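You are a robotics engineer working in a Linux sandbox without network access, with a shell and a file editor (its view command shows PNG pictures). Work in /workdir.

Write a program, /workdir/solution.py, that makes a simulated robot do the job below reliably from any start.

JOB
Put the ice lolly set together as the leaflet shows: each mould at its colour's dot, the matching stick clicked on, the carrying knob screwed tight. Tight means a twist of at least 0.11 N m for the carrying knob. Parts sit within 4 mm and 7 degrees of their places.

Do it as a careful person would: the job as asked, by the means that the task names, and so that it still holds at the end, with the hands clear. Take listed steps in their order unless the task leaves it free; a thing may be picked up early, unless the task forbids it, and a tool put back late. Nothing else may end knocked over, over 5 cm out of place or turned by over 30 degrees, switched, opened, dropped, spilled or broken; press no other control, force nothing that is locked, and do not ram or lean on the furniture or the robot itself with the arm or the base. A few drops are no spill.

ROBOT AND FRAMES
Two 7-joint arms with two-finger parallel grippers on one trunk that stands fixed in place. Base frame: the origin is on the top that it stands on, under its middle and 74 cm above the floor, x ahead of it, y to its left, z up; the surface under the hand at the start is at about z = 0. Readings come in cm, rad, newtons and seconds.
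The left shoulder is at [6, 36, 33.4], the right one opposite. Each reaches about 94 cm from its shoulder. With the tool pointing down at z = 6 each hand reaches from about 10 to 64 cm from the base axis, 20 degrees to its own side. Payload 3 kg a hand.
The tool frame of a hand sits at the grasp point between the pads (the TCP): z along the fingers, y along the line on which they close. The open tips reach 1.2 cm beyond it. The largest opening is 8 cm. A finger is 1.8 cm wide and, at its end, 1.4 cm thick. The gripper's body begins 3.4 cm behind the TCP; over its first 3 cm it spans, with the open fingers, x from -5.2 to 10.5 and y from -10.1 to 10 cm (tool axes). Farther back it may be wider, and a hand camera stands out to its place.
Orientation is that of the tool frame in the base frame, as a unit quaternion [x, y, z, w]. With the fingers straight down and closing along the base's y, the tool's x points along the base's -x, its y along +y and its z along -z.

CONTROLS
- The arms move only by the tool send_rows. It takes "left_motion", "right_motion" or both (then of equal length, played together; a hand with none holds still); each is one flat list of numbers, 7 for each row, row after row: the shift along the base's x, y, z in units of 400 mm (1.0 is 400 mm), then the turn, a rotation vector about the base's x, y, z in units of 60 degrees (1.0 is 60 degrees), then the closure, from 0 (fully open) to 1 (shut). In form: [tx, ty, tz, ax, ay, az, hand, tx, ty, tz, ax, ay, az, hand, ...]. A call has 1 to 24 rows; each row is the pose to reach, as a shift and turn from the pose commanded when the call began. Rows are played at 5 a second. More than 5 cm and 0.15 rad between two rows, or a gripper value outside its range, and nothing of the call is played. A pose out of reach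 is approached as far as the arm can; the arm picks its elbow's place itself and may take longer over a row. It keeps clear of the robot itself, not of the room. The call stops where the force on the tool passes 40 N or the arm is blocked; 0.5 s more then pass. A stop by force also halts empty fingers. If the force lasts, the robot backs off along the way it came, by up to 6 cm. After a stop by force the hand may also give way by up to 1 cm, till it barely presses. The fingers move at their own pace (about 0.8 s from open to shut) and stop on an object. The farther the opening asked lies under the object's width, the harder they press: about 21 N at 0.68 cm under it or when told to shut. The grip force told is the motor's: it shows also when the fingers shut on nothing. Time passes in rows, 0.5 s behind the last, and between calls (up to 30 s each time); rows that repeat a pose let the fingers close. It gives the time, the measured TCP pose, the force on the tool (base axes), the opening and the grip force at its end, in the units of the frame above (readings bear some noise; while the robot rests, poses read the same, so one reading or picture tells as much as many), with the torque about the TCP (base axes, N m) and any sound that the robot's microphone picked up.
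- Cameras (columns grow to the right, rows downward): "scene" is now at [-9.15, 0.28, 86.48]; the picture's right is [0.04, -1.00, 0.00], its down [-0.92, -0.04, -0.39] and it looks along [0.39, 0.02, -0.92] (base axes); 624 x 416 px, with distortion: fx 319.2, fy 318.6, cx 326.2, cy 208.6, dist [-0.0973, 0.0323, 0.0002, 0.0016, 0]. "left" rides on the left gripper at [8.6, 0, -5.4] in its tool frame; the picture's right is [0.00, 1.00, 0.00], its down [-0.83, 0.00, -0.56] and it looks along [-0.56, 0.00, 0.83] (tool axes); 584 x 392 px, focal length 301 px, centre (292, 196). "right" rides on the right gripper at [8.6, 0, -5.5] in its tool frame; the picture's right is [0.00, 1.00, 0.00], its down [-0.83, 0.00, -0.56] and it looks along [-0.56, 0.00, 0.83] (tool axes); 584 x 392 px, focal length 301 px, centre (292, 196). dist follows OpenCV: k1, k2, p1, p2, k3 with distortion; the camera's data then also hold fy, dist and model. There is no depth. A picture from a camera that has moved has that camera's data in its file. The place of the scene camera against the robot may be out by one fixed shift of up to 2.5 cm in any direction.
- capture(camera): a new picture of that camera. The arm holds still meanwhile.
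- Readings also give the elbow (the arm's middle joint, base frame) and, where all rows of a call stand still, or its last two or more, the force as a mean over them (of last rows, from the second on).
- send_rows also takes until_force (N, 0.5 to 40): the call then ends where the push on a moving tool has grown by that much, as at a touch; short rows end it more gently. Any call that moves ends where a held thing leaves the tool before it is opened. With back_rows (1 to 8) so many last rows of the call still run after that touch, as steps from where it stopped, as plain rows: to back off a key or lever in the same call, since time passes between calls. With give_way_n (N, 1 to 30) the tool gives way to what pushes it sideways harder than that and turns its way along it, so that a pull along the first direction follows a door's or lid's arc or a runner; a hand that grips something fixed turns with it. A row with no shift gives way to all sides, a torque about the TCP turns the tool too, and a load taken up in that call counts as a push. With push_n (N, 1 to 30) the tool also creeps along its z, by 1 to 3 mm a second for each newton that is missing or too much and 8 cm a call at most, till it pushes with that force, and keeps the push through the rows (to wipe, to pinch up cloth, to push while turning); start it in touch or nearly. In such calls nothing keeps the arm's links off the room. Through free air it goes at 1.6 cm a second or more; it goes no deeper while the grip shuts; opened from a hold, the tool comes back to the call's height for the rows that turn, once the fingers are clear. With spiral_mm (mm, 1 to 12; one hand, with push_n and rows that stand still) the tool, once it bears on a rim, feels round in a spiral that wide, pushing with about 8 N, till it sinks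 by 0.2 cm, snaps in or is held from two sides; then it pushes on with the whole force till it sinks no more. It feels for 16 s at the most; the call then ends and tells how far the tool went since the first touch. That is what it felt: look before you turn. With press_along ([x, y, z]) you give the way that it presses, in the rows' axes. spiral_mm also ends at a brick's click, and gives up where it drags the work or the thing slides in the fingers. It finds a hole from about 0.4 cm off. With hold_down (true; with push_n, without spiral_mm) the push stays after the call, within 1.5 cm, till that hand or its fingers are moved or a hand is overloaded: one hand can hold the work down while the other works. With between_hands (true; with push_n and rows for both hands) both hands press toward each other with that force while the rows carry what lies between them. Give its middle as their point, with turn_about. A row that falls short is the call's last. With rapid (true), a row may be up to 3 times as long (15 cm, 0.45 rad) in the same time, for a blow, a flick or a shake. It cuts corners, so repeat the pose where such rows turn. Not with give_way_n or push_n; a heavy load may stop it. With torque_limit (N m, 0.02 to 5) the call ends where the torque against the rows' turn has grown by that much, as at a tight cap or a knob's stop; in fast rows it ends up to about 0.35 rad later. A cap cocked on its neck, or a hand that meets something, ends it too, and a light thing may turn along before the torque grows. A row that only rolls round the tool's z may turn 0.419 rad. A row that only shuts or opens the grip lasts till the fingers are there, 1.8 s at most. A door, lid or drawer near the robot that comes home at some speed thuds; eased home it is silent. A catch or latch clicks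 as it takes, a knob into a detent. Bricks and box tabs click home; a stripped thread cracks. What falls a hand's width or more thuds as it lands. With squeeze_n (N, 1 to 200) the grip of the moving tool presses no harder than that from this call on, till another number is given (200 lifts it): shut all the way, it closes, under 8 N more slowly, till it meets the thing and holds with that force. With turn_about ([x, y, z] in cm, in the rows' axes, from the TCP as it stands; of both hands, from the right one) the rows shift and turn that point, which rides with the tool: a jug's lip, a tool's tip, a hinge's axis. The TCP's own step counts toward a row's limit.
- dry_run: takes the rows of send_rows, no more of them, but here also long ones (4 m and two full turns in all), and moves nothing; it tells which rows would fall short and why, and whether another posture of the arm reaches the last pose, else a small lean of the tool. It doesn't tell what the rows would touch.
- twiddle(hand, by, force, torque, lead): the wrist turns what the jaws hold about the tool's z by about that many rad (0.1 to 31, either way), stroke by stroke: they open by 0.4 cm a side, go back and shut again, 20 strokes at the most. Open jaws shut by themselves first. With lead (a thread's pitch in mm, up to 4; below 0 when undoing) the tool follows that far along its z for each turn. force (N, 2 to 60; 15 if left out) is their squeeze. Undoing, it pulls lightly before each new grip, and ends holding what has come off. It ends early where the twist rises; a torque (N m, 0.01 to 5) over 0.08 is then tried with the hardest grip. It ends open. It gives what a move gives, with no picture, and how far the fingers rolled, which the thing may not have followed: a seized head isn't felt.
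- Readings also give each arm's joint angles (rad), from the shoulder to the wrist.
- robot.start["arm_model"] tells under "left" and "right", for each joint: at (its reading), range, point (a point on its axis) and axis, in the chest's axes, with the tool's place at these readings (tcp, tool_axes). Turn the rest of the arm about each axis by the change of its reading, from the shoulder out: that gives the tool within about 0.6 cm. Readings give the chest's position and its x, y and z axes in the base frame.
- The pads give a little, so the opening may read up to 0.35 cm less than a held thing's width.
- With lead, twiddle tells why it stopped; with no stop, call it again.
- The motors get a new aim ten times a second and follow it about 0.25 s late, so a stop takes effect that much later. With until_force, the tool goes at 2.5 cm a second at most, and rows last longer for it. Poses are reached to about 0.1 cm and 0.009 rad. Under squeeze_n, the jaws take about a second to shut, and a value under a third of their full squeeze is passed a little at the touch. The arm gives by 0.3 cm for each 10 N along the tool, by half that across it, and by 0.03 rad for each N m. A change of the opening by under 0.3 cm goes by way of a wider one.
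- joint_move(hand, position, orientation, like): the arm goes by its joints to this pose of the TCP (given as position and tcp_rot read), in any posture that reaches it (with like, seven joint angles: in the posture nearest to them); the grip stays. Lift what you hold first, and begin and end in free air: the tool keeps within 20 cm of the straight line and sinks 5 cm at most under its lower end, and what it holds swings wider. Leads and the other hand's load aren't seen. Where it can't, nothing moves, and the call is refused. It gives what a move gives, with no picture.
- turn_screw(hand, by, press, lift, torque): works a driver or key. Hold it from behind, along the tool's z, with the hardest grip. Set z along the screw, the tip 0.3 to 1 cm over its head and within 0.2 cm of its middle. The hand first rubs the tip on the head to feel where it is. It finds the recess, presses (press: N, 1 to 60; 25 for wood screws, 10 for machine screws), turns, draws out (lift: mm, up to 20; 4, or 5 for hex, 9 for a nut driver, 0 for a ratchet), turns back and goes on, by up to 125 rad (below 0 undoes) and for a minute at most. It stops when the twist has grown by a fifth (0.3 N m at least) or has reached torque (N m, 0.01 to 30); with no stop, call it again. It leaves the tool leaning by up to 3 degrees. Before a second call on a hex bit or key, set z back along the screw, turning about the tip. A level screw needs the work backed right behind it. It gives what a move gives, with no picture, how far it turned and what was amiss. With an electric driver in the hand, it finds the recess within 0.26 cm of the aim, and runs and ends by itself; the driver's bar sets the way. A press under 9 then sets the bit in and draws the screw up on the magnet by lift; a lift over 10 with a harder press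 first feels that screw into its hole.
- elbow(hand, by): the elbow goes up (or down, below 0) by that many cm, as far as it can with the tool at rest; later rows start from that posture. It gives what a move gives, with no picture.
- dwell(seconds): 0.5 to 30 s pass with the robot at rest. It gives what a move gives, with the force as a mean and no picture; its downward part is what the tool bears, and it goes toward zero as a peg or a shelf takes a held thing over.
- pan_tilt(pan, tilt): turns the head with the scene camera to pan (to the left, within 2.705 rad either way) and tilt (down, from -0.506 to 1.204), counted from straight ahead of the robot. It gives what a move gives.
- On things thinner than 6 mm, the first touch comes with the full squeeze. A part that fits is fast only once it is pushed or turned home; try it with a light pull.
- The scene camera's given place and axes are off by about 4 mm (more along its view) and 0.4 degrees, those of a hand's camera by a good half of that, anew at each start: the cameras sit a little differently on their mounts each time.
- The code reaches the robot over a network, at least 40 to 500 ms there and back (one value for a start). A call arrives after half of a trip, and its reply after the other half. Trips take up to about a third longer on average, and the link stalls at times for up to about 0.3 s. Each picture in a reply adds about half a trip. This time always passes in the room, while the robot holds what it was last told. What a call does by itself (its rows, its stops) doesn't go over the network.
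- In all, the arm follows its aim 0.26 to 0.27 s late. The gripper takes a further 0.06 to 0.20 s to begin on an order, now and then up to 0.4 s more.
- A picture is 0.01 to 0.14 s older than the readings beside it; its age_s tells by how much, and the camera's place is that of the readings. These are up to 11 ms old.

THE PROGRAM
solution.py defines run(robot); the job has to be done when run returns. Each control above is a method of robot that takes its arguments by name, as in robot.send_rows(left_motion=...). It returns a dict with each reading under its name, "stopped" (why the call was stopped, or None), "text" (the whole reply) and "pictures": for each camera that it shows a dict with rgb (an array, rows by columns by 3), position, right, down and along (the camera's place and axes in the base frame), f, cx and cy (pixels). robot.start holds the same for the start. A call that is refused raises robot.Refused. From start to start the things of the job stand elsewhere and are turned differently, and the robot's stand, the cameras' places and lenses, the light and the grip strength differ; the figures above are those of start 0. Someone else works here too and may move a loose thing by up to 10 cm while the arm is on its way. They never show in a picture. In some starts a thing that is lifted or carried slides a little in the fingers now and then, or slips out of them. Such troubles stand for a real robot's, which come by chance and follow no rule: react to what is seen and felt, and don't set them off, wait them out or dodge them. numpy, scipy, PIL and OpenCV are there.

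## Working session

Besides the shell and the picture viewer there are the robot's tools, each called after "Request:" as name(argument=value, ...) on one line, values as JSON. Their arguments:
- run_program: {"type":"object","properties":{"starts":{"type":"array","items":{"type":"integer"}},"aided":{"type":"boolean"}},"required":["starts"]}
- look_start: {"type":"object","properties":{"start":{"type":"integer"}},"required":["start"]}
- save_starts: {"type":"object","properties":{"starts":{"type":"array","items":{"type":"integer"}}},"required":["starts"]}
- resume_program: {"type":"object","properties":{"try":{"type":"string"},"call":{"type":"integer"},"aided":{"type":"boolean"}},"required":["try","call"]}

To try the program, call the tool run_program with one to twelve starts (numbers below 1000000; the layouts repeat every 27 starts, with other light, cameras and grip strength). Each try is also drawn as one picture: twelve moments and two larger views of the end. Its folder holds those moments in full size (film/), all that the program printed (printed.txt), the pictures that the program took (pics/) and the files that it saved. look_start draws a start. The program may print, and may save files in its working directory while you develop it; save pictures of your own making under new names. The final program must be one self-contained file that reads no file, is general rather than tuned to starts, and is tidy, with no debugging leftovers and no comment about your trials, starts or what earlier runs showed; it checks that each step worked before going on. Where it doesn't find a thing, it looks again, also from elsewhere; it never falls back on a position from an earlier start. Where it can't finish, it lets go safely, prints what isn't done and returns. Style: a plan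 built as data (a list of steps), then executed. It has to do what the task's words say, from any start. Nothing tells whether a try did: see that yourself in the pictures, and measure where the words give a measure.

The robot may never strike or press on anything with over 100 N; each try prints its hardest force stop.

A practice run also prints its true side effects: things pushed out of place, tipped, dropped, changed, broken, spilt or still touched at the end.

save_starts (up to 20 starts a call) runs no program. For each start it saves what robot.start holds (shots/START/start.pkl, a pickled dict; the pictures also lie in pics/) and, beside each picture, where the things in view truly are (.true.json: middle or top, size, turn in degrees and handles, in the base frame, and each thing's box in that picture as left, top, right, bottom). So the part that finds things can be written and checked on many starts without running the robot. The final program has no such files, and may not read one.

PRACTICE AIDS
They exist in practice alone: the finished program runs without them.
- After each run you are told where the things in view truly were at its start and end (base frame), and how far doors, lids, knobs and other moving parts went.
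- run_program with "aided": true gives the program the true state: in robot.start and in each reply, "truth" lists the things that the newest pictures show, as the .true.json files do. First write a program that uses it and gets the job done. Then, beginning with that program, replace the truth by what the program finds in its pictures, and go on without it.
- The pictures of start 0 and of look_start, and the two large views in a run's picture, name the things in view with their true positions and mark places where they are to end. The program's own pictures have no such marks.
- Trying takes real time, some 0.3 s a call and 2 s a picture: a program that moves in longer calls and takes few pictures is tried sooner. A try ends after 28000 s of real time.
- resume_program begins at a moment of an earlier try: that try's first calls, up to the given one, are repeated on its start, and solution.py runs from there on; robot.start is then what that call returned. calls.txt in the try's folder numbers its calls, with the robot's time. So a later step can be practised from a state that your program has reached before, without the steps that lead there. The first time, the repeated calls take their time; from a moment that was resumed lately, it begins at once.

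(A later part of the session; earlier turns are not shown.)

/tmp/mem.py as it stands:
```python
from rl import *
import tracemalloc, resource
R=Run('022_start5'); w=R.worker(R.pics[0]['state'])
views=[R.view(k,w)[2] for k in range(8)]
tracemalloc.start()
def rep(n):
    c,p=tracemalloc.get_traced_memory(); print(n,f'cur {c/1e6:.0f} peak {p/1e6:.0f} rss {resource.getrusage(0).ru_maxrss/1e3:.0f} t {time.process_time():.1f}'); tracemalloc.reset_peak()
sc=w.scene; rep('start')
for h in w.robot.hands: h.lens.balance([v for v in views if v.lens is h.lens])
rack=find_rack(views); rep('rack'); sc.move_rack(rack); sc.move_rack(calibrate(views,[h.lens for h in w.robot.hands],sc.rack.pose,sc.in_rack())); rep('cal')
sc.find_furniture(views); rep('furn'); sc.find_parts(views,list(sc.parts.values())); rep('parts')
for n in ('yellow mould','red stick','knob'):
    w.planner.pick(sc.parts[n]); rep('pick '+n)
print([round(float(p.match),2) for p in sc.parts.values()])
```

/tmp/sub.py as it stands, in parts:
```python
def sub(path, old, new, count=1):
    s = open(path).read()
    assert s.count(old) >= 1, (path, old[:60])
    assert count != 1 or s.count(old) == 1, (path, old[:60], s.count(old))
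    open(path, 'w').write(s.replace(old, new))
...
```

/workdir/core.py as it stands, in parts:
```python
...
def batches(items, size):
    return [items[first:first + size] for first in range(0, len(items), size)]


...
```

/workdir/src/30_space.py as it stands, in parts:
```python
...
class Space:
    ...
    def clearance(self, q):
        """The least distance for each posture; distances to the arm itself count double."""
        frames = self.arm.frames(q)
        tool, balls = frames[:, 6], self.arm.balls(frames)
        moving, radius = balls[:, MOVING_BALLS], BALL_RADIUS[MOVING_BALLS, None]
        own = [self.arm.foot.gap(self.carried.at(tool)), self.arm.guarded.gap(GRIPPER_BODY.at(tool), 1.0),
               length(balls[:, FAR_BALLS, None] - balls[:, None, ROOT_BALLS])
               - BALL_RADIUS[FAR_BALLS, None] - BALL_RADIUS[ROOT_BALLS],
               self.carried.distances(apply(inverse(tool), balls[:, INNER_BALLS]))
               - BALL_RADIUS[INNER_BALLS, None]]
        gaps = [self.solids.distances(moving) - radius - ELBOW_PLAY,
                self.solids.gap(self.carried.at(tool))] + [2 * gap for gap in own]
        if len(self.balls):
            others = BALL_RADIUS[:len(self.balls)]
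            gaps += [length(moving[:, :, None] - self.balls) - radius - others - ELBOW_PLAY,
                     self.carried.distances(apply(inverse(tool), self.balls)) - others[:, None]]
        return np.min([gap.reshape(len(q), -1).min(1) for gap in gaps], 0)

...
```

```bash
cd /workdir && cat src/80_handling.py
```

```text
# ----------------------------------------------------------------------------
# Handling the parts.
# ----------------------------------------------------------------------------

TOUCH, SLIDING_PUSH = 3.0, 12.0

# How far above its seat a part meets the rim if it is off, and how far below that it is surely in;
# with how many newtons it feels for its way in, and is pushed home; how far apart the tries are;
# how near its seat it counts as put there.
Fitting = namedtuple("Fitting", "entry sink feel push hop near")
FITTINGS = {MOULD: Fitting(4.6, 1.2, 2.5, 5, 0.28, 0.6), STICK: Fitting(0.55, 0.25, 8, 14, 0.32, 1.1),
            KNOB: Fitting(0.45, 0.25, 2.5, 4, 0.17, 0.9)}
HOPS = np.concatenate([[0 * EX], ring(1, 0, 6)[[0, 3, 1, 4, 2, 5]], ring(1.9, 0, 12)[np.arange(12) * 5 % 12]])

KNOB_GRIP, KNOB_WIDTH, KNOB_FLATS = 4.55, 3.05, np.pi / 6
THREAD_PITCH, SCREWED_DOWN = 0.125, 10.3
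TIGHT = 0.2


class Worker:
    def __init__(self, link):
        self.scene = Scene(link.start)
        self.robot = Robot(link, self.scene)
        self.eyes, self.planner = Eyes(self.robot), Planner(self.robot)

    def get_ready(self):
        """Takes both hands up and back, clear of whatever may stand on the table."""
        for hand in self.robot.hands:
            up = raised(hand.aim, max(0, 36 - hand.aim[2, 3]))
            self.robot.glide(hand, up, step=4)
            if up[0, 3] > 52:
                self.robot.glide(hand, shift(52 - up[0, 3], 0, 2) @ up, step=4)
            self.robot.rest(hand)

    def get_ready_for(self, part):
        for hand in self.robot.hands:
            if hand.load not in (None, part):
                self.put_down(hand)
        if self.scene.outdated:
            self.eyes.survey(OVERVIEW)

    def let_go(self, hand):
        """Opens the fingers and draws them back."""
        hand.load = None
        self.robot.jaws(hand, hand.release)
        self.robot.glide(hand, backed(hand.aim, HOVER))

    def take(self, hand, part, grip, part_pose):
        """Goes in from hovering and shuts the fingers on a part; backs out if that fails."""
        robot, tool = self.robot, part_pose @ grip.tool
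        hand.release = grip.opening
        robot.glide(hand, backed(tool, HOVER))
        robot.glide(hand, tool, step=0.8, until_force=TOUCH)
        if length(hand.lag(tool)) > 0.45:
            self.let_go(hand)
            raise Trouble("the fingers did not get all the way in")
        off = difference(np.eye(4), inverse(hand.tool) @ tool) * [1, 0, 1, 0, 1, 0]
        robot.jaws(hand, 0)
        if hand.opening < EMPTY:
            self.let_go(hand)
            raise self.eyes.lose_track(part)
        hand.load, hand.held = part, nudged(np.eye(4), off) @ inverse(grips_of(part.shape).tool[grip.number])

    def plan_pick(self, part):
        self.eyes.locate(part)
        return self.planner.pick(part)

    def pick_up(self, part):
        """Picks a part up, after making room where it is hemmed in.  Gives the hand."""
        pick = self.plan_pick(part)
        for _ in range(5):
            if not self.make_room(part, pick.cost + 1.5 * len(part.failed_grips)):
                break
            pick = self.plan_pick(part)
        if pick.hand is None:
            part.views, part.match = [], 0.0
            raise Trouble("there is no grip that an arm can reach")
        self.lift(part, pick)
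        return pick.hand

    def make_room(self, part, cost):
        """Slides the stand or lays a part aside, if that is worth it against a pick of that cost."""
        scene, alone = self.scene, cost
        if cost < AWKWARD:
            return False
        if scene.lying_near(part):
            with scene.supposing(scene.lying_near(part)):
                alone = self.planner.pick(part).cost
        by, in_the_way = self.planner.clearing(part, alone)
        if by is not None and not in_the_way:
            self.slide_stand(by)
            return True
        if by is None and alone + CLEARING_COST < cost:
            in_the_way = scene.lying_near(part)
        picks = {other: self.plan_pick(other) for other in in_the_way}
        other = min(picks, key=lambda other: picks[other].cost, default=None)
        if other is None or picks[other].cost >= cost:
            return False
        self.lift(other, picks[other])
        self.put_down(picks[other].hand)
        return True

    def slide_stand(self, by):
        """Slides the stand under two spread fingertips, and looks where everything is then."""
        robot, stand, sliding = self.robot, self.scene.stand, self.planner.sliding(by)
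        if sliding is None:
            raise NoWay("no arm gets at the stand")
        hand, posture, tool = sliding
        stand.home = stand.pose[:3, 3] if stand.home is None else stand.home
        robot.jaws(hand, WIDEST)
        robot.go(hand, posture, raised(tool, HOVER))
        if robot.glide(hand, raised(tool, 1), until_force=TOUCH):
            self.press(hand, 2, TOUCH)
            shares = np.concatenate([np.zeros(4), np.linspace(0, 1, 18), np.ones(2)])
            robot.rows(hand, shift(np.outer(shares, by)) @ hand.aim, push_n=SLIDING_PUSH)
            self.scene.move_stand(-hand.lag(tool) * [1, 1, 0])
        robot.glide(hand, raised(hand.aim, HOVER))
        self.eyes.survey(OVERVIEW)

    def slide_back(self, stand):
        self.get_ready_for(stand)
        if stand.pose is None:
            raise self.eyes.lose_track(stand)
        self.slide_stand(stand.home - stand.pose[:3, 3])

    def lift(self, part, pick):
        robot, hand, grip = self.robot, pick.hand, pick.grip
        part.failed_grips.append(part.pose @ grip.tool)
        robot.jaws(hand, grip.opening)
        robot.go(hand, pick.posture, backed(part.pose @ grip.tool, HOVER))
        self.eyes.confirm(hand, part)
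        if self.planner.surroundings(part)[0].gap(gripper(grip.opening).at(part.pose @ grip.tool)) < -0.1:
            raise Trouble("there is less room than it seemed")
        for stirred in self.scene.lying_near(part) + [part]:
            stirred.views = []
        self.take(hand, part, grip, part.pose)
        start = hand.aim
        part.forget()
        for by in pick.way_out:
            if not robot.glide(hand, shift(by) @ start, step=0.8, until_force=10):
                self.scene.outdated = True
                self.let_go(hand)
                raise Trouble("it did not come away")
        part.failed_grips, part.was_pressed = [], False

    def hold_over_table(self, hand):
        """Takes a hand, with its fingers down, above a bare spot of the table."""
        spots = lattice(np.arange(18, 57, 4), np.arange(-48, self.scene.left - 10, 4), [3])
        room = (self.scene.solids() + self.scene.feet)[1:].nearest(spots)
        cost = 0.01 * length(spots - hand.tool[:3, 3]) - 0.5 * room.clip(0, 13)
        some = np.argsort(cost)[:40]
        tools = (shift(spots[some])[:, None] @ turn(1, np.pi) @ turn(2, np.arange(6) * np.pi / 3)).reshape(-1, 4, 4)
        q, effort = self.planner.reach(hand, np.stack([tools, raised(tools, 12)], 1))
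        best = (effort + np.repeat(cost[some], 6)).argmin()
        if effort[best] == np.inf:
            raise NoWay("there is no bare spot within reach")
        self.robot.go(hand, q[best], raised(tools[best], 12))

    def check_load(self, hand, views=None):
        """Measures how the load lies in the fingers; gives it up if that cannot be made out."""
        seen = self.eyes.inspect(hand, views or [self.robot.picture(hand, hand.load)])
        if is_missing(seen, 0.45):
            self.put_down(hand)
            raise Trouble("it is not in the fingers as it should be")

    def put_down(self, hand):
        """Lays the load on a bare spot of the table."""
        self.hold_over_table(hand)
        self.robot.glide(hand, raised(hand.aim, 1.6 - hand.aim[2, 3]), step=0.6, until_force=TOUCH - 1)
        hand.load.pose, hand.release = hand.tool @ hand.held, min(hand.opening + 2.5, WIDEST)
        self.let_go(hand)

    def pass_over(self, giver):
        """Gives the load to the other hand, which takes it in a better grip."""
        robot, taker, part = self.robot, self.robot.other(giver), giver.load
        grip, giver_posture, giver_tool, taker_posture, taker_tool = self.planner.passing(giver, giver.release)
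        robot.jaws(taker, grip.opening)
        robot.go(giver, giver_posture, giver_tool)
        robot.travel(taker, taker_posture, taker_tool)
        self.check_load(giver, [robot.picture(hand, part) for hand in (giver, taker)])
        tool = giver.tool @ giver.held @ grip.tool
        if gripper(giver.release).at(giver.tool).gap(gripper(grip.opening).at(tool)) < 0.2:
            raise Trouble("it has slid in the fingers")
        self.take(taker, part, grip, giver.tool @ giver.held)
        self.let_go(giver)
        return taker

    def bring(self, part):
        """Brings a part above its seat in a grip that can set it in; gives the hand and that seat."""
        hand = self.robot.holder(part)
        if hand:
            self.hold_over_table(hand)
        else:
            hand = self.pick_up(part)
        for _ in range(4):
            self.check_load(hand)
            (cost,), (posture,), (seat,) = self.planner.settings(hand, part, inverse(hand.held)[None], [hand.release])
            if cost < 2.5 * PASSING_COST:
                self.robot.go(hand, posture, raised(self.scene.rack.pose @ seat @ inverse(hand.held), RISE))
                return hand, seat
            hand = self.pass_over(hand)
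        raise Trouble("no grip was found to set it in with")

    def lower(self, hand, seat):
        """Lowers the load into its seat and pushes it home; comes back up if it does not go in."""
        robot = self.robot
        view = robot.picture(hand, hand.load)
        seen = self.eyes.inspect(hand, [view], may_pivot=False)
        target = self.eyes.find_seat(hand, view, seat)
        goal = target @ inverse(hand.held)
        if is_missing(seen, 0.3) or self.scene.in_rack().gap(gripper(hand.release).at(goal)) < 0.1:
            raise Trouble("it has slid in the fingers")
        robot.glide(hand, raised(goal, RISE))
        if hand.load.shape is KNOB:
            goal = self.feel_for_stud(hand, goal)
        if not (self.find_way_in(hand, goal) and self.push_home(hand, goal)):
            robot.glide(hand, raised(hand.aim, goal[2, 3] + RISE - hand.aim[2, 3]))
            raise Trouble("it did not go into its seat")
        return target

    def feel_for_stud(self, hand, goal):
        """Touches the stud's top with the rim of the knob's foot; gives the goal at its true height."""
        fitting = FITTINGS[KNOB]
        above = shift(0.5 * unit(goal[:3, 1] * [1, 1, 0]) + (fitting.entry + 0.7) * EZ) @ goal
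        self.robot.glide(hand, above, step=0.4, until_force=fitting.feel + 2)
        self.robot.glide(hand, raised(above, -1.4), step=0.15, until_force=fitting.feel)
        error = -hand.lag(goal)[2] - fitting.entry
        self.robot.glide(hand, raised(hand.aim, 0.6 if abs(error) < 0.5 else RISE))
        if abs(error) >= 0.5:
            raise Trouble("the stud was not felt where it should be")
        return raised(goal, error)

    def find_way_in(self, hand, goal):
        """Feels for the opening, hop by hop around where it was seen; tells whether the load is in it."""
        robot, fitting = self.robot, FITTINGS[hand.load.shape]
        across = unit(goal[:3, 1] * [1, 1, 0])
        for offset in fitting.hop * HOPS @ [np.cross(across, EZ), across, EZ]:
            above = shift(offset + (fitting.entry + 0.5) * EZ) @ goal
            if not robot.glide(hand, above, step=0.4, until_force=fitting.feel + 2):
                return False
            robot.glide(hand, raised(above, -0.95 - fitting.sink), step=0.15, until_force=fitting.feel)
            if self.clicked() or -hand.lag(goal)[2] < fitting.entry - fitting.sink:
                return True
        return False

    def clicked(self):
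        return any("snap" in sound for sound in self.robot.sounds)

    def press(self, hand, depth, force):
        self.robot.glide(hand, raised(hand.aim, -depth), step=0.25, until_force=force)

    def push_home(self, hand, goal):
        """Pushes the load down; tells whether it has got to its seat."""
        fitting = FITTINGS[hand.load.shape]
        if not self.clicked():
            self.press(hand, hand.aim[2, 3] - goal[2, 3] + 0.8, fitting.push)
        if hand.load.shape is STICK and not self.clicked():
            # With the pads loose, the fingertips press on the lid and the stick can right itself.
            self.robot.jaws(hand, hand.opening + 0.45)
            self.press(hand, 2.2, fitting.push)
            return True
        if hand.load.shape is KNOB:
            axis = shift((hand.aim @ hand.held)[:3, 3])
            self.robot.glide(hand, axis @ turn(2, -min(0.8, hand.room_to_roll()[1] - 0.05)) @ inverse(axis) @ hand.aim)
        return self.clicked() or abs(hand.lag(goal)[2]) < 0.45

    def hover_over(self, part, height, opening):
        """Brings a hand, with its fingers down, above a point on the axis of a part on the rack."""
        hand, posture, tool = self.planner.from_above(part, part.pose[:3, 3] + height * EZ)
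        self.robot.jaws(hand, opening)
        self.robot.go(hand, posture, tool)
        self.eyes.find_rack_again([self.robot.picture(hand)], self.scene.in_rack() + part.solids())
        return hand

    def press_on_top(self, hand, part, force):
        """Presses on an upright part with the fingers shut, and so feels how high it stands."""
        reach = part.shape.points[:, 2].max() + FINGERTIP
        top = shift(part.pose[:3, 3] + reach * EZ) @ frame_along(-EZ, hand.aim[:3, 0])
        self.robot.jaws(hand, 0)
        self.robot.glide(hand, raised(top, 1.2), until_force=TOUCH)
        self.press(hand, 2.5, force)
        part.pose = raised(part.pose, -hand.lag(top)[2])
        self.robot.glide(hand, raised(hand.aim, HOVER))

    def is_at_seat(self, part):
        if self.robot.holder(part) or part.was_pressed:
            return False
        self.eyes.locate(part)
        return self.scene.off_seat(part, part.pose) < FITTINGS[part.shape].near

    def set_in(self, part):
        """Sets a mould into the rack, clicks a stick onto its mould, or starts the knob on its thread."""
        self.get_ready_for(part)
        self.robot.sounds.clear()
        if not self.is_at_seat(part):
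            hand, seat = self.bring(part)
            self.robot.sounds.clear()
            part.pose, part.match = self.lower(hand, seat), 1.0
            self.let_go(hand)
            if not self.clicked() and not self.eyes.sits_right(part, [self.robot.picture(hand)]):
                raise self.eyes.lose_track(part)
        if part.shape is STICK and not self.clicked():
            part.was_pressed = True
            self.press_on_top(self.hover_over(part, 6, 0), part, FITTINGS[STICK].push)
            if not self.clicked() and abs(part.pose[2, 3] - part.seat[2, 3]) > 0.25:
                raise self.eyes.lose_track(part)
        part.is_set, part.was_pressed = True, False

    def tighten(self, knob):
        """Turns the knob until the twist stops two strokes running, then feels that it is down."""
        robot, stops = self.robot, 0
        self.get_ready_for(knob)
        hand = self.hover_over(knob, KNOB_GRIP, KNOB_WIDTH + 1.5)
        hand.release = KNOB_WIDTH + 1.5
        for _ in range(16):
            head = shift(knob.pose[:3, 3] + KNOB_GRIP * EZ)
            robot.roll(hand, -max(0, (hand.room_to_roll()[0] - 0.2) // KNOB_FLATS) * KNOB_FLATS)
            if robot.glide(hand, head @ frame_along(-EZ, hand.aim[:3, 0]), step=0.8, until_force=TOUCH):
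                robot.jaws(hand, 0)
            if abs(hand.opening - KNOB_WIDTH) > 0.25:
                self.let_go(hand)
                knob.is_set = False
                raise self.eyes.lose_track(knob)
            stops = stops + 1 if self.stroke(hand, knob) else 0
            if stops == 2:
                break
            robot.jaws(hand, hand.release)
        self.let_go(hand)
        self.press_on_top(hand, knob, TOUCH)
        knob.is_tight = stops == 2 and abs(knob.pose[2, 3] - SCREWED_DOWN) < 0.25
        if not knob.is_tight:
            raise Trouble("it is not screwed down yet")

    def stroke(self, hand, knob):
        """Turns the knob as far as the wrist goes; tells whether the twist of a tight knob ended that.

        A push holds the light rack still meanwhile.
        """
        robot, before = self.robot, hand.q[6]
        angle = hand.room_to_roll()[1] - 0.4
        robot.glide(hand, raised(hand.aim, -0.3))
        robot.roll(hand, angle, 0.08 + THREAD_PITCH * angle / (2 * np.pi), torque_limit=TIGHT)
        height = knob.pose[2, 3] - THREAD_PITCH * abs(hand.q[6] - before) / (2 * np.pi)
        knob.pose = raised(knob.pose, max(height, SCREWED_DOWN) - knob.pose[2, 3])
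        return "torque" in robot.stopped

    def withdraw(self):
        """Lays down whatever is still held and takes the hands away."""
        for hand in self.robot.hands:
            with contextlib.suppress(Trouble):
                if hand.load:
                    self.put_down(hand)
                self.robot.rest(hand)
```

```bash
cd /workdir && cat tools/sub.py && ./py - <<'EOF'
from sub import *
sub('src/30_space.py','''        """The least distance for each posture; distances to the arm itself count double."""
''','''        """The least distance for each posture; distances to the arm itself count double."""
        if len(q) > 200:
            return np.concatenate([self.clearance(some) for some in batches(q, 200)])
''')
EOF
./py build.py tools/devlog.py && ./py /tmp/mem.py
```

```text
def sub(path, old, new, count=1):
    s = open(path).read()
    assert s.count(old) >= 1, (path, old[:60])
    assert count != 1 or s.count(old) == 1, (path, old[:60], s.count(old))
    open(path, 'w').write(s.replace(old, new))
def between(path, a, b, new):
    """replace from the start of a up to (not including) b; b=None: to the end"""
    s = open(path).read()
    assert s.count(a) == 1, (path, a, s.count(a))
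    i = s.index(a); j = len(s) if b is None else s.index(b, i + 1)
    open(path, 'w').write(s[:i] + new + s[j:])
start cur 0 peak 0 rss 161 t 0.6
rack cur 17 peak 36 rss 207 t 3.2
cal cur 17 peak 19 rss 207 t 3.9
furn cur 20 peak 55 rss 236 t 5.7
parts cur 33 peak 75 rss 276 t 34.0
pick yellow mould cur 34 peak 55 rss 276 t 41.8
pick red stick cur 38 peak 57 rss 276 t 58.3
pick knob cur 43 peak 69 rss 276 t 71.7
[0.89, 0.85, 0.82, 0.89, 0.86, 0.9, 0.76, 0.86, 0.58, 0.86, 0.86, 0.87, 0.85]
```

```bash
cd /workdir && cat tools/devlog.py && cat tools/ev.sh && cat tools/rl.py
```

```text
# ---- development logging (never part of the final program)
import pickle, sys, time, traceback
np.set_printoptions(precision=2, suppress=True, linewidth=200)
_LOG = dict(events=[], pics=[]); _OUT = open('dev.txt', 'w'); _S = dict(truth={}, t=0.0, n=0, w=None)
def _say(*a): print(f"[{_S['n']} {_S['t']:.0f}s]", *a, file=_OUT, flush=True)
def _true(part):
    return _S['truth'].get('carrying knob' if part.name == 'knob' else 'lolly rack' if part.name == 'rack' else part.name.replace(' ', ' lolly '))
def _err(part, T):
    t = _true(part)
    if t is None or T is None: return ''
    yaw = (np.degrees(np.arctan2(T[1, 0], T[0, 0])) - t['yaw'] + 90) % 180 - 90
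    return f" ERR {T[:3, 3] - t['centre']} tilt {np.degrees(np.arccos(T[2, 2].clip(-1, 1))):.0f}/{t['tilt']} yaw {yaw:.0f}"
def _state(w):
    s = w.scene
    return dict(parts={n: (p.pose, p.match, p.is_set) for n, p in s.parts.items()}, rack=s.rack.pose, stand=s.stand.pose, block=s.block.pose, leaf=s.leaflet.pose,
                heaps=(s.heaps.T, s.heaps.half), table=(s.back, s.right, s.left),
                hands={h.name: dict(q=h.q, tool=h.tool, opening=h.opening, held=h.held, load=h.load and h.load.name, release=h.release, off=h.lens.offset, gains=h.lens.gains) for h in w.robot.hands})
class _Link:
    def __init__(s, link): s.link, s.start, s.Refused = link, link.start, link.Refused
    def __getattr__(s, name):
        def call(**k):
            _S['n'] += 1; before = _state(_S['w'])['hands']
            try: r = getattr(s.link, name)(**k)
            except s.link.Refused as e:
                _LOG.setdefault('jm', []).append((False, k.get('hand'), k.get('like'), before)); _say('REFUSED', name, str(e)[:200], k.get('hand'), np.array(k.get('like', [])), 'from', [h.q for h in _S['w'].robot.hands]); raise
            _S['t'] = r.get('time', _S['t'])
            if name == 'capture':
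                _S['truth'] = {t['name']: t for t in r.get('truth') or []}
                p = dict(r['pictures'][k['camera']]); p['rgb'] = cv2.imencode('.png', np.asarray(p['rgb']))[1]
                _LOG['pics'].append(dict(n=_S['n'], cam=k['camera'], pic=p, truth=_S['truth'], state=_state(_S['w'])))
                _say('  pic', len(_LOG['pics']) - 1, k['camera'])
            else:
                h = k.get('hand') or ('left' if 'left_motion' in k else 'right')
                _say('  ', name, h, np.array(r[h + '_position']), 'o', r[h + '_opening'], 'F', r[h + '_wrist_force'], 'Tz', r[h + '_wrist_torque'][2],
                     {a: b for a, b in k.items() if a not in ('hand', 'position', 'like', 'orientation') and 'motion' not in a} or '', (r['stopped'] or '').replace('the force on the tool changed by as much as was asked; the commanded pose now lies on the row\'s line, as far along as the tool got', 'FORCE')[:150],
                     'HEARD ' + str(r['heard']) if r.get('heard') else '', 'SHORT' if any('out of reach' in a for a in r) else '',
                     f"DQ like {np.array(k['like'])} got {np.array(r[h + '_joint angles'])}" if 'like' in k and np.abs(np.array(r[h + '_joint angles']) - k['like']).max() > 0.15 else '')
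                _S['last'] = r
                if 'like' in k: _LOG.setdefault('jm', []).append((True, h, k['like'], before))
            return r
        return call
def _wrap(cls, name, show):
    f = getattr(cls, name)
    def g(self, *a, **k):
        t = time.process_time(); r = f(self, *a, **k)
        _say(name, show(self, r, *a, **k), f'({time.process_time() - t:.1f}s)'); return r
    setattr(cls, name, g)
def _grip(g, sh):
    b = grips_of(sh)[g.number]
    return f"z{b.tool[2, 3]:.1f} w{g.width} p{np.degrees(np.arccos(-b.tool[2, 2].clip(-1, 1))):.0f} s{g.short} k{np.degrees(apart(b.tool, g.tool)[1]):.0f}"
_wrap(Planner, 'pick', lambda s, r, p: (_LOG['events'].append(('pick', p.name, _state(_S['w']))), f'{p.name} cost {r.cost:.1f} {r.hand.name} {_grip(r.grip, p.shape)} q{r.posture} out{r.way_out[0]}' if r.hand else f'{p.name} NONE')[1])
_wrap(Planner, 'passing', lambda s, r, g, o: f'{_grip(r[0], g.load.shape)}')
_wrap(Eyes, 'survey', lambda s, r, o: (_LOG['events'].append(('survey', '', _state(_S['w']))), ' '.join(f'{n[:3]}{n.split()[-1][0]}:{p.match:.2f}' for n, p in s.scene.parts.items()))[1])
_wrap(Eyes, 'refit', lambda s, r, p, v, *a: f'{p.name} {r[1] and round(float(r[1]), 2)} moved {difference(p.pose, r[0])}' + _err(p, r[0]))
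_wrap(Eyes, 'inspect', lambda s, r, h, v, **k: f'{h.load.name} {r and round(r, 2)} held {h.held[:3, 3]} z{h.held[:3, 2]}' + _err(h.load, h.tool @ h.held))
_wrap(Eyes, 'find_seat', lambda s, r, h, v, seat: f'{r[:3, 3]}' + (_err(s.scene.parts[h.load.colour + ' mould'], raised(r, -3.1)) if h.load.shape is STICK else _err(s.scene.rack, raised(s.scene.rack.pose, 3.2))))
_wrap(Eyes, 'sits_right', lambda s, r, p, v: f'{p.name} {r} off {(inverse(s.scene.rack.pose @ p.seat) @ p.pose)[:3, 3]}' + _err(p, p.pose))
_wrap(Eyes, 'confirm', lambda s, r, h, p: f'{p.name}' + _err(p, p.pose))
_wrap(Worker, 'press_on_top', lambda s, r, h, p, f: f'{p.name} z {p.pose[2, 3]:.2f}')
_wrap(Planner, 'clearing', lambda s, r, p, w: f'{p.name} worth {w:.1f} by {r[0]} {[o.name for o in r[1]]}')
_wrap(Worker, 'slide_stand', lambda s, r, by: f'{by} stand {s.scene.stand.pose[:3, 3]} yaw {np.degrees(np.arctan2(*s.scene.stand.pose[1::-1, 0])):.0f} home {s.scene.stand.home}')
_wrap(Worker, 'put_down', lambda s, r, h: f'{h.name} {h.tool[:3, 3]}')
_route = Space.route
def _route2(self, start, goal, dice, margin, barred):
    t = time.process_time(); r = _route(self, start, goal, dice, margin, barred); t = time.process_time() - t
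    if r is None or t > 2:
        _say('route', 'NONE' if r is None else len(r), f'({t:.1f}s)')
        _LOG.setdefault('routes', []).append((_S['n'], r, start, goal, margin, list(barred), 'left' if self.arm.shoulder[1] > 0 else 'right', _state(_S['w'])))
    return r
Space.route = _route2
_rows = Robot.rows
def _rows2(self, hand, poses, **o):
    r = _rows(self, hand, poses, **o)
    if r: _LOG.setdefault('lags', []).append((_S['n'], difference(hand.tool, poses[-1]), difference(poses[0], poses[-1]), len(poses), hand.q))
    return r
Robot.rows = _rows2
_winit = Worker.__init__
def _init(self, link): _winit(self, link); _S['w'] = self
Worker.__init__ = _init
_print = print
def print(*a, **k):
    _print(*a, **k)
    if 'file' not in k:
        _say('PRINT', *a); e = sys.exc_info()[1]
        if _S['w']: _LOG['events'].append(('print', str(a[0]), _state(_S['w'])))
        if e is not None and not isinstance(e, Trouble): _print('BUG', traceback.format_exc()[-700:])
_run = run
def run(robot):
    _LOG['start'] = {k: v for k, v in robot.start.items() if k != 'pictures'}
    try: _run(_Link(robot))
    except Exception: print(traceback.format_exc()[-900:])
    finally:
        _LOG['events'].append(('end', '', _state(_S['w']))); pickle.dump(_LOG, open('log.pkl', 'wb')); _print(f"calls {_S['n']} pics {len(_LOG['pics'])} cpu {time.process_time():.0f}")
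#!/bin/bash
# ev.sh RUN [from to]: events only, or all lines of calls from..to
f=/workdir/runs/$1/dev.txt
if [ -z "$2" ]; then grep -v '^\[[0-9]* [0-9]*s\]    \|\]   pic' $f | cut -c1-${W:-190}
else awk -v a=$2 -v b=$3 '{n=substr($1,2)+0; if(n>=a&&n<=b) print}' $f | sed "s/{'until_force': /uf/; s/send_rows/rows/; s/joint_move/jm/; s/stopped in row/row/; s/ hand)//" | cut -c1-${W:-190}; fi
"""Replay loader for runs made with devlog."""
from dev import *
class Link:
    def __init__(s,d): s.start=d
class Run:
    def __init__(s,name):
        s.dir=f'/workdir/runs/{name}' if not name.startswith('/') else name
        s.start=int(re.search(r'start(\d+)',name).group(1)); s.L=pickle.load(open(s.dir+'/log.pkl','rb'))
        s.d=s.L.get('start') or pickle.load(open(f'/workdir/shots/{s.start%27}/start.pkl','rb')); s.pics=s.L['pics']; s.events=s.L['events']
    def worker(s,st):
        w=Worker(Link(s.d)); sc=w.scene
        sc.rack.pose,sc.stand.pose,sc.leaflet.pose=st['rack'],st['stand'],st['leaf']; sc.heaps=Boxes(*st['heaps']); sc.block.pose=st.get('block'); sc.back,sc.right,sc.left=st['table']
        if st['leaf'] is not None: sc.unseen=Boxes(); sc.outdated=False
        for n,p in sc.parts.items(): p.pose,p.match,p.is_set=st['parts'][n]
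        for h in w.robot.hands:
            x=st['hands'][h.name]; h.q,h.tool,h.opening,h.held,h.release=x['q'],x['tool'],x['opening'],x['held'],x['release']; h.aim=h.tool
            h.load=sc.parts[x['load']] if x['load'] else None; h.lens.offset,h.lens.gains=x['off'],x['gains']
        return w
    def view(s,k,w=None,of_load=True):
        """worker at picture k (or the lenses of w), hand, view, truth"""
        P=s.pics[k]; w2=s.worker(P['state']); h=w2.robot.hands[P['cam']=='right']
        p=dict(P['pic']); p['rgb']=cv2.imdecode(p['rgb'],1)
        ld=next((x.load for x in w2.robot.hands if x.load),None) if of_load else None
        v=View(p,h.tool,(w or w2).robot.hands[P['cam']=='right'].lens,joined(x.outline(ld) for x in w2.robot.hands)); v.k=k
        return w2,h,v,P['truth']
def tname(n): return 'carrying knob' if n=='knob' else 'lolly rack' if n=='rack' else n.replace(' ',' lolly ')
def show_edges(v,edges,T,sc=3,centre=None,size=(500,900)):
    im=cv2.resize(v.rgb[...,::-1].astype(np.uint8),None,fx=sc,fy=sc,interpolation=cv2.INTER_CUBIC)
    for e in edges:
        if e.view is not v: continue
        for (u,x),wt in zip((e.pixels+.5)*sc,e.weights):
            if wt>0.05: cv2.circle(im,(int(u),int(x)),1+int(wt>0.5),(0,0,255),-1)
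        for u,x in (v.project(apply(T,e.points))[0]+.5)*sc: cv2.circle(im,(int(u),int(x)),1,(255,0,0),-1)
    u,x=((v.project(np.asarray(T[:3,3] if centre is None else centre))[0])*sc).clip(-1e4,1e4)
    return cv2.warpAffine(im,np.float32([[1,0,size[0]/2-u],[0,1,size[1]/2-x]]),size)
```

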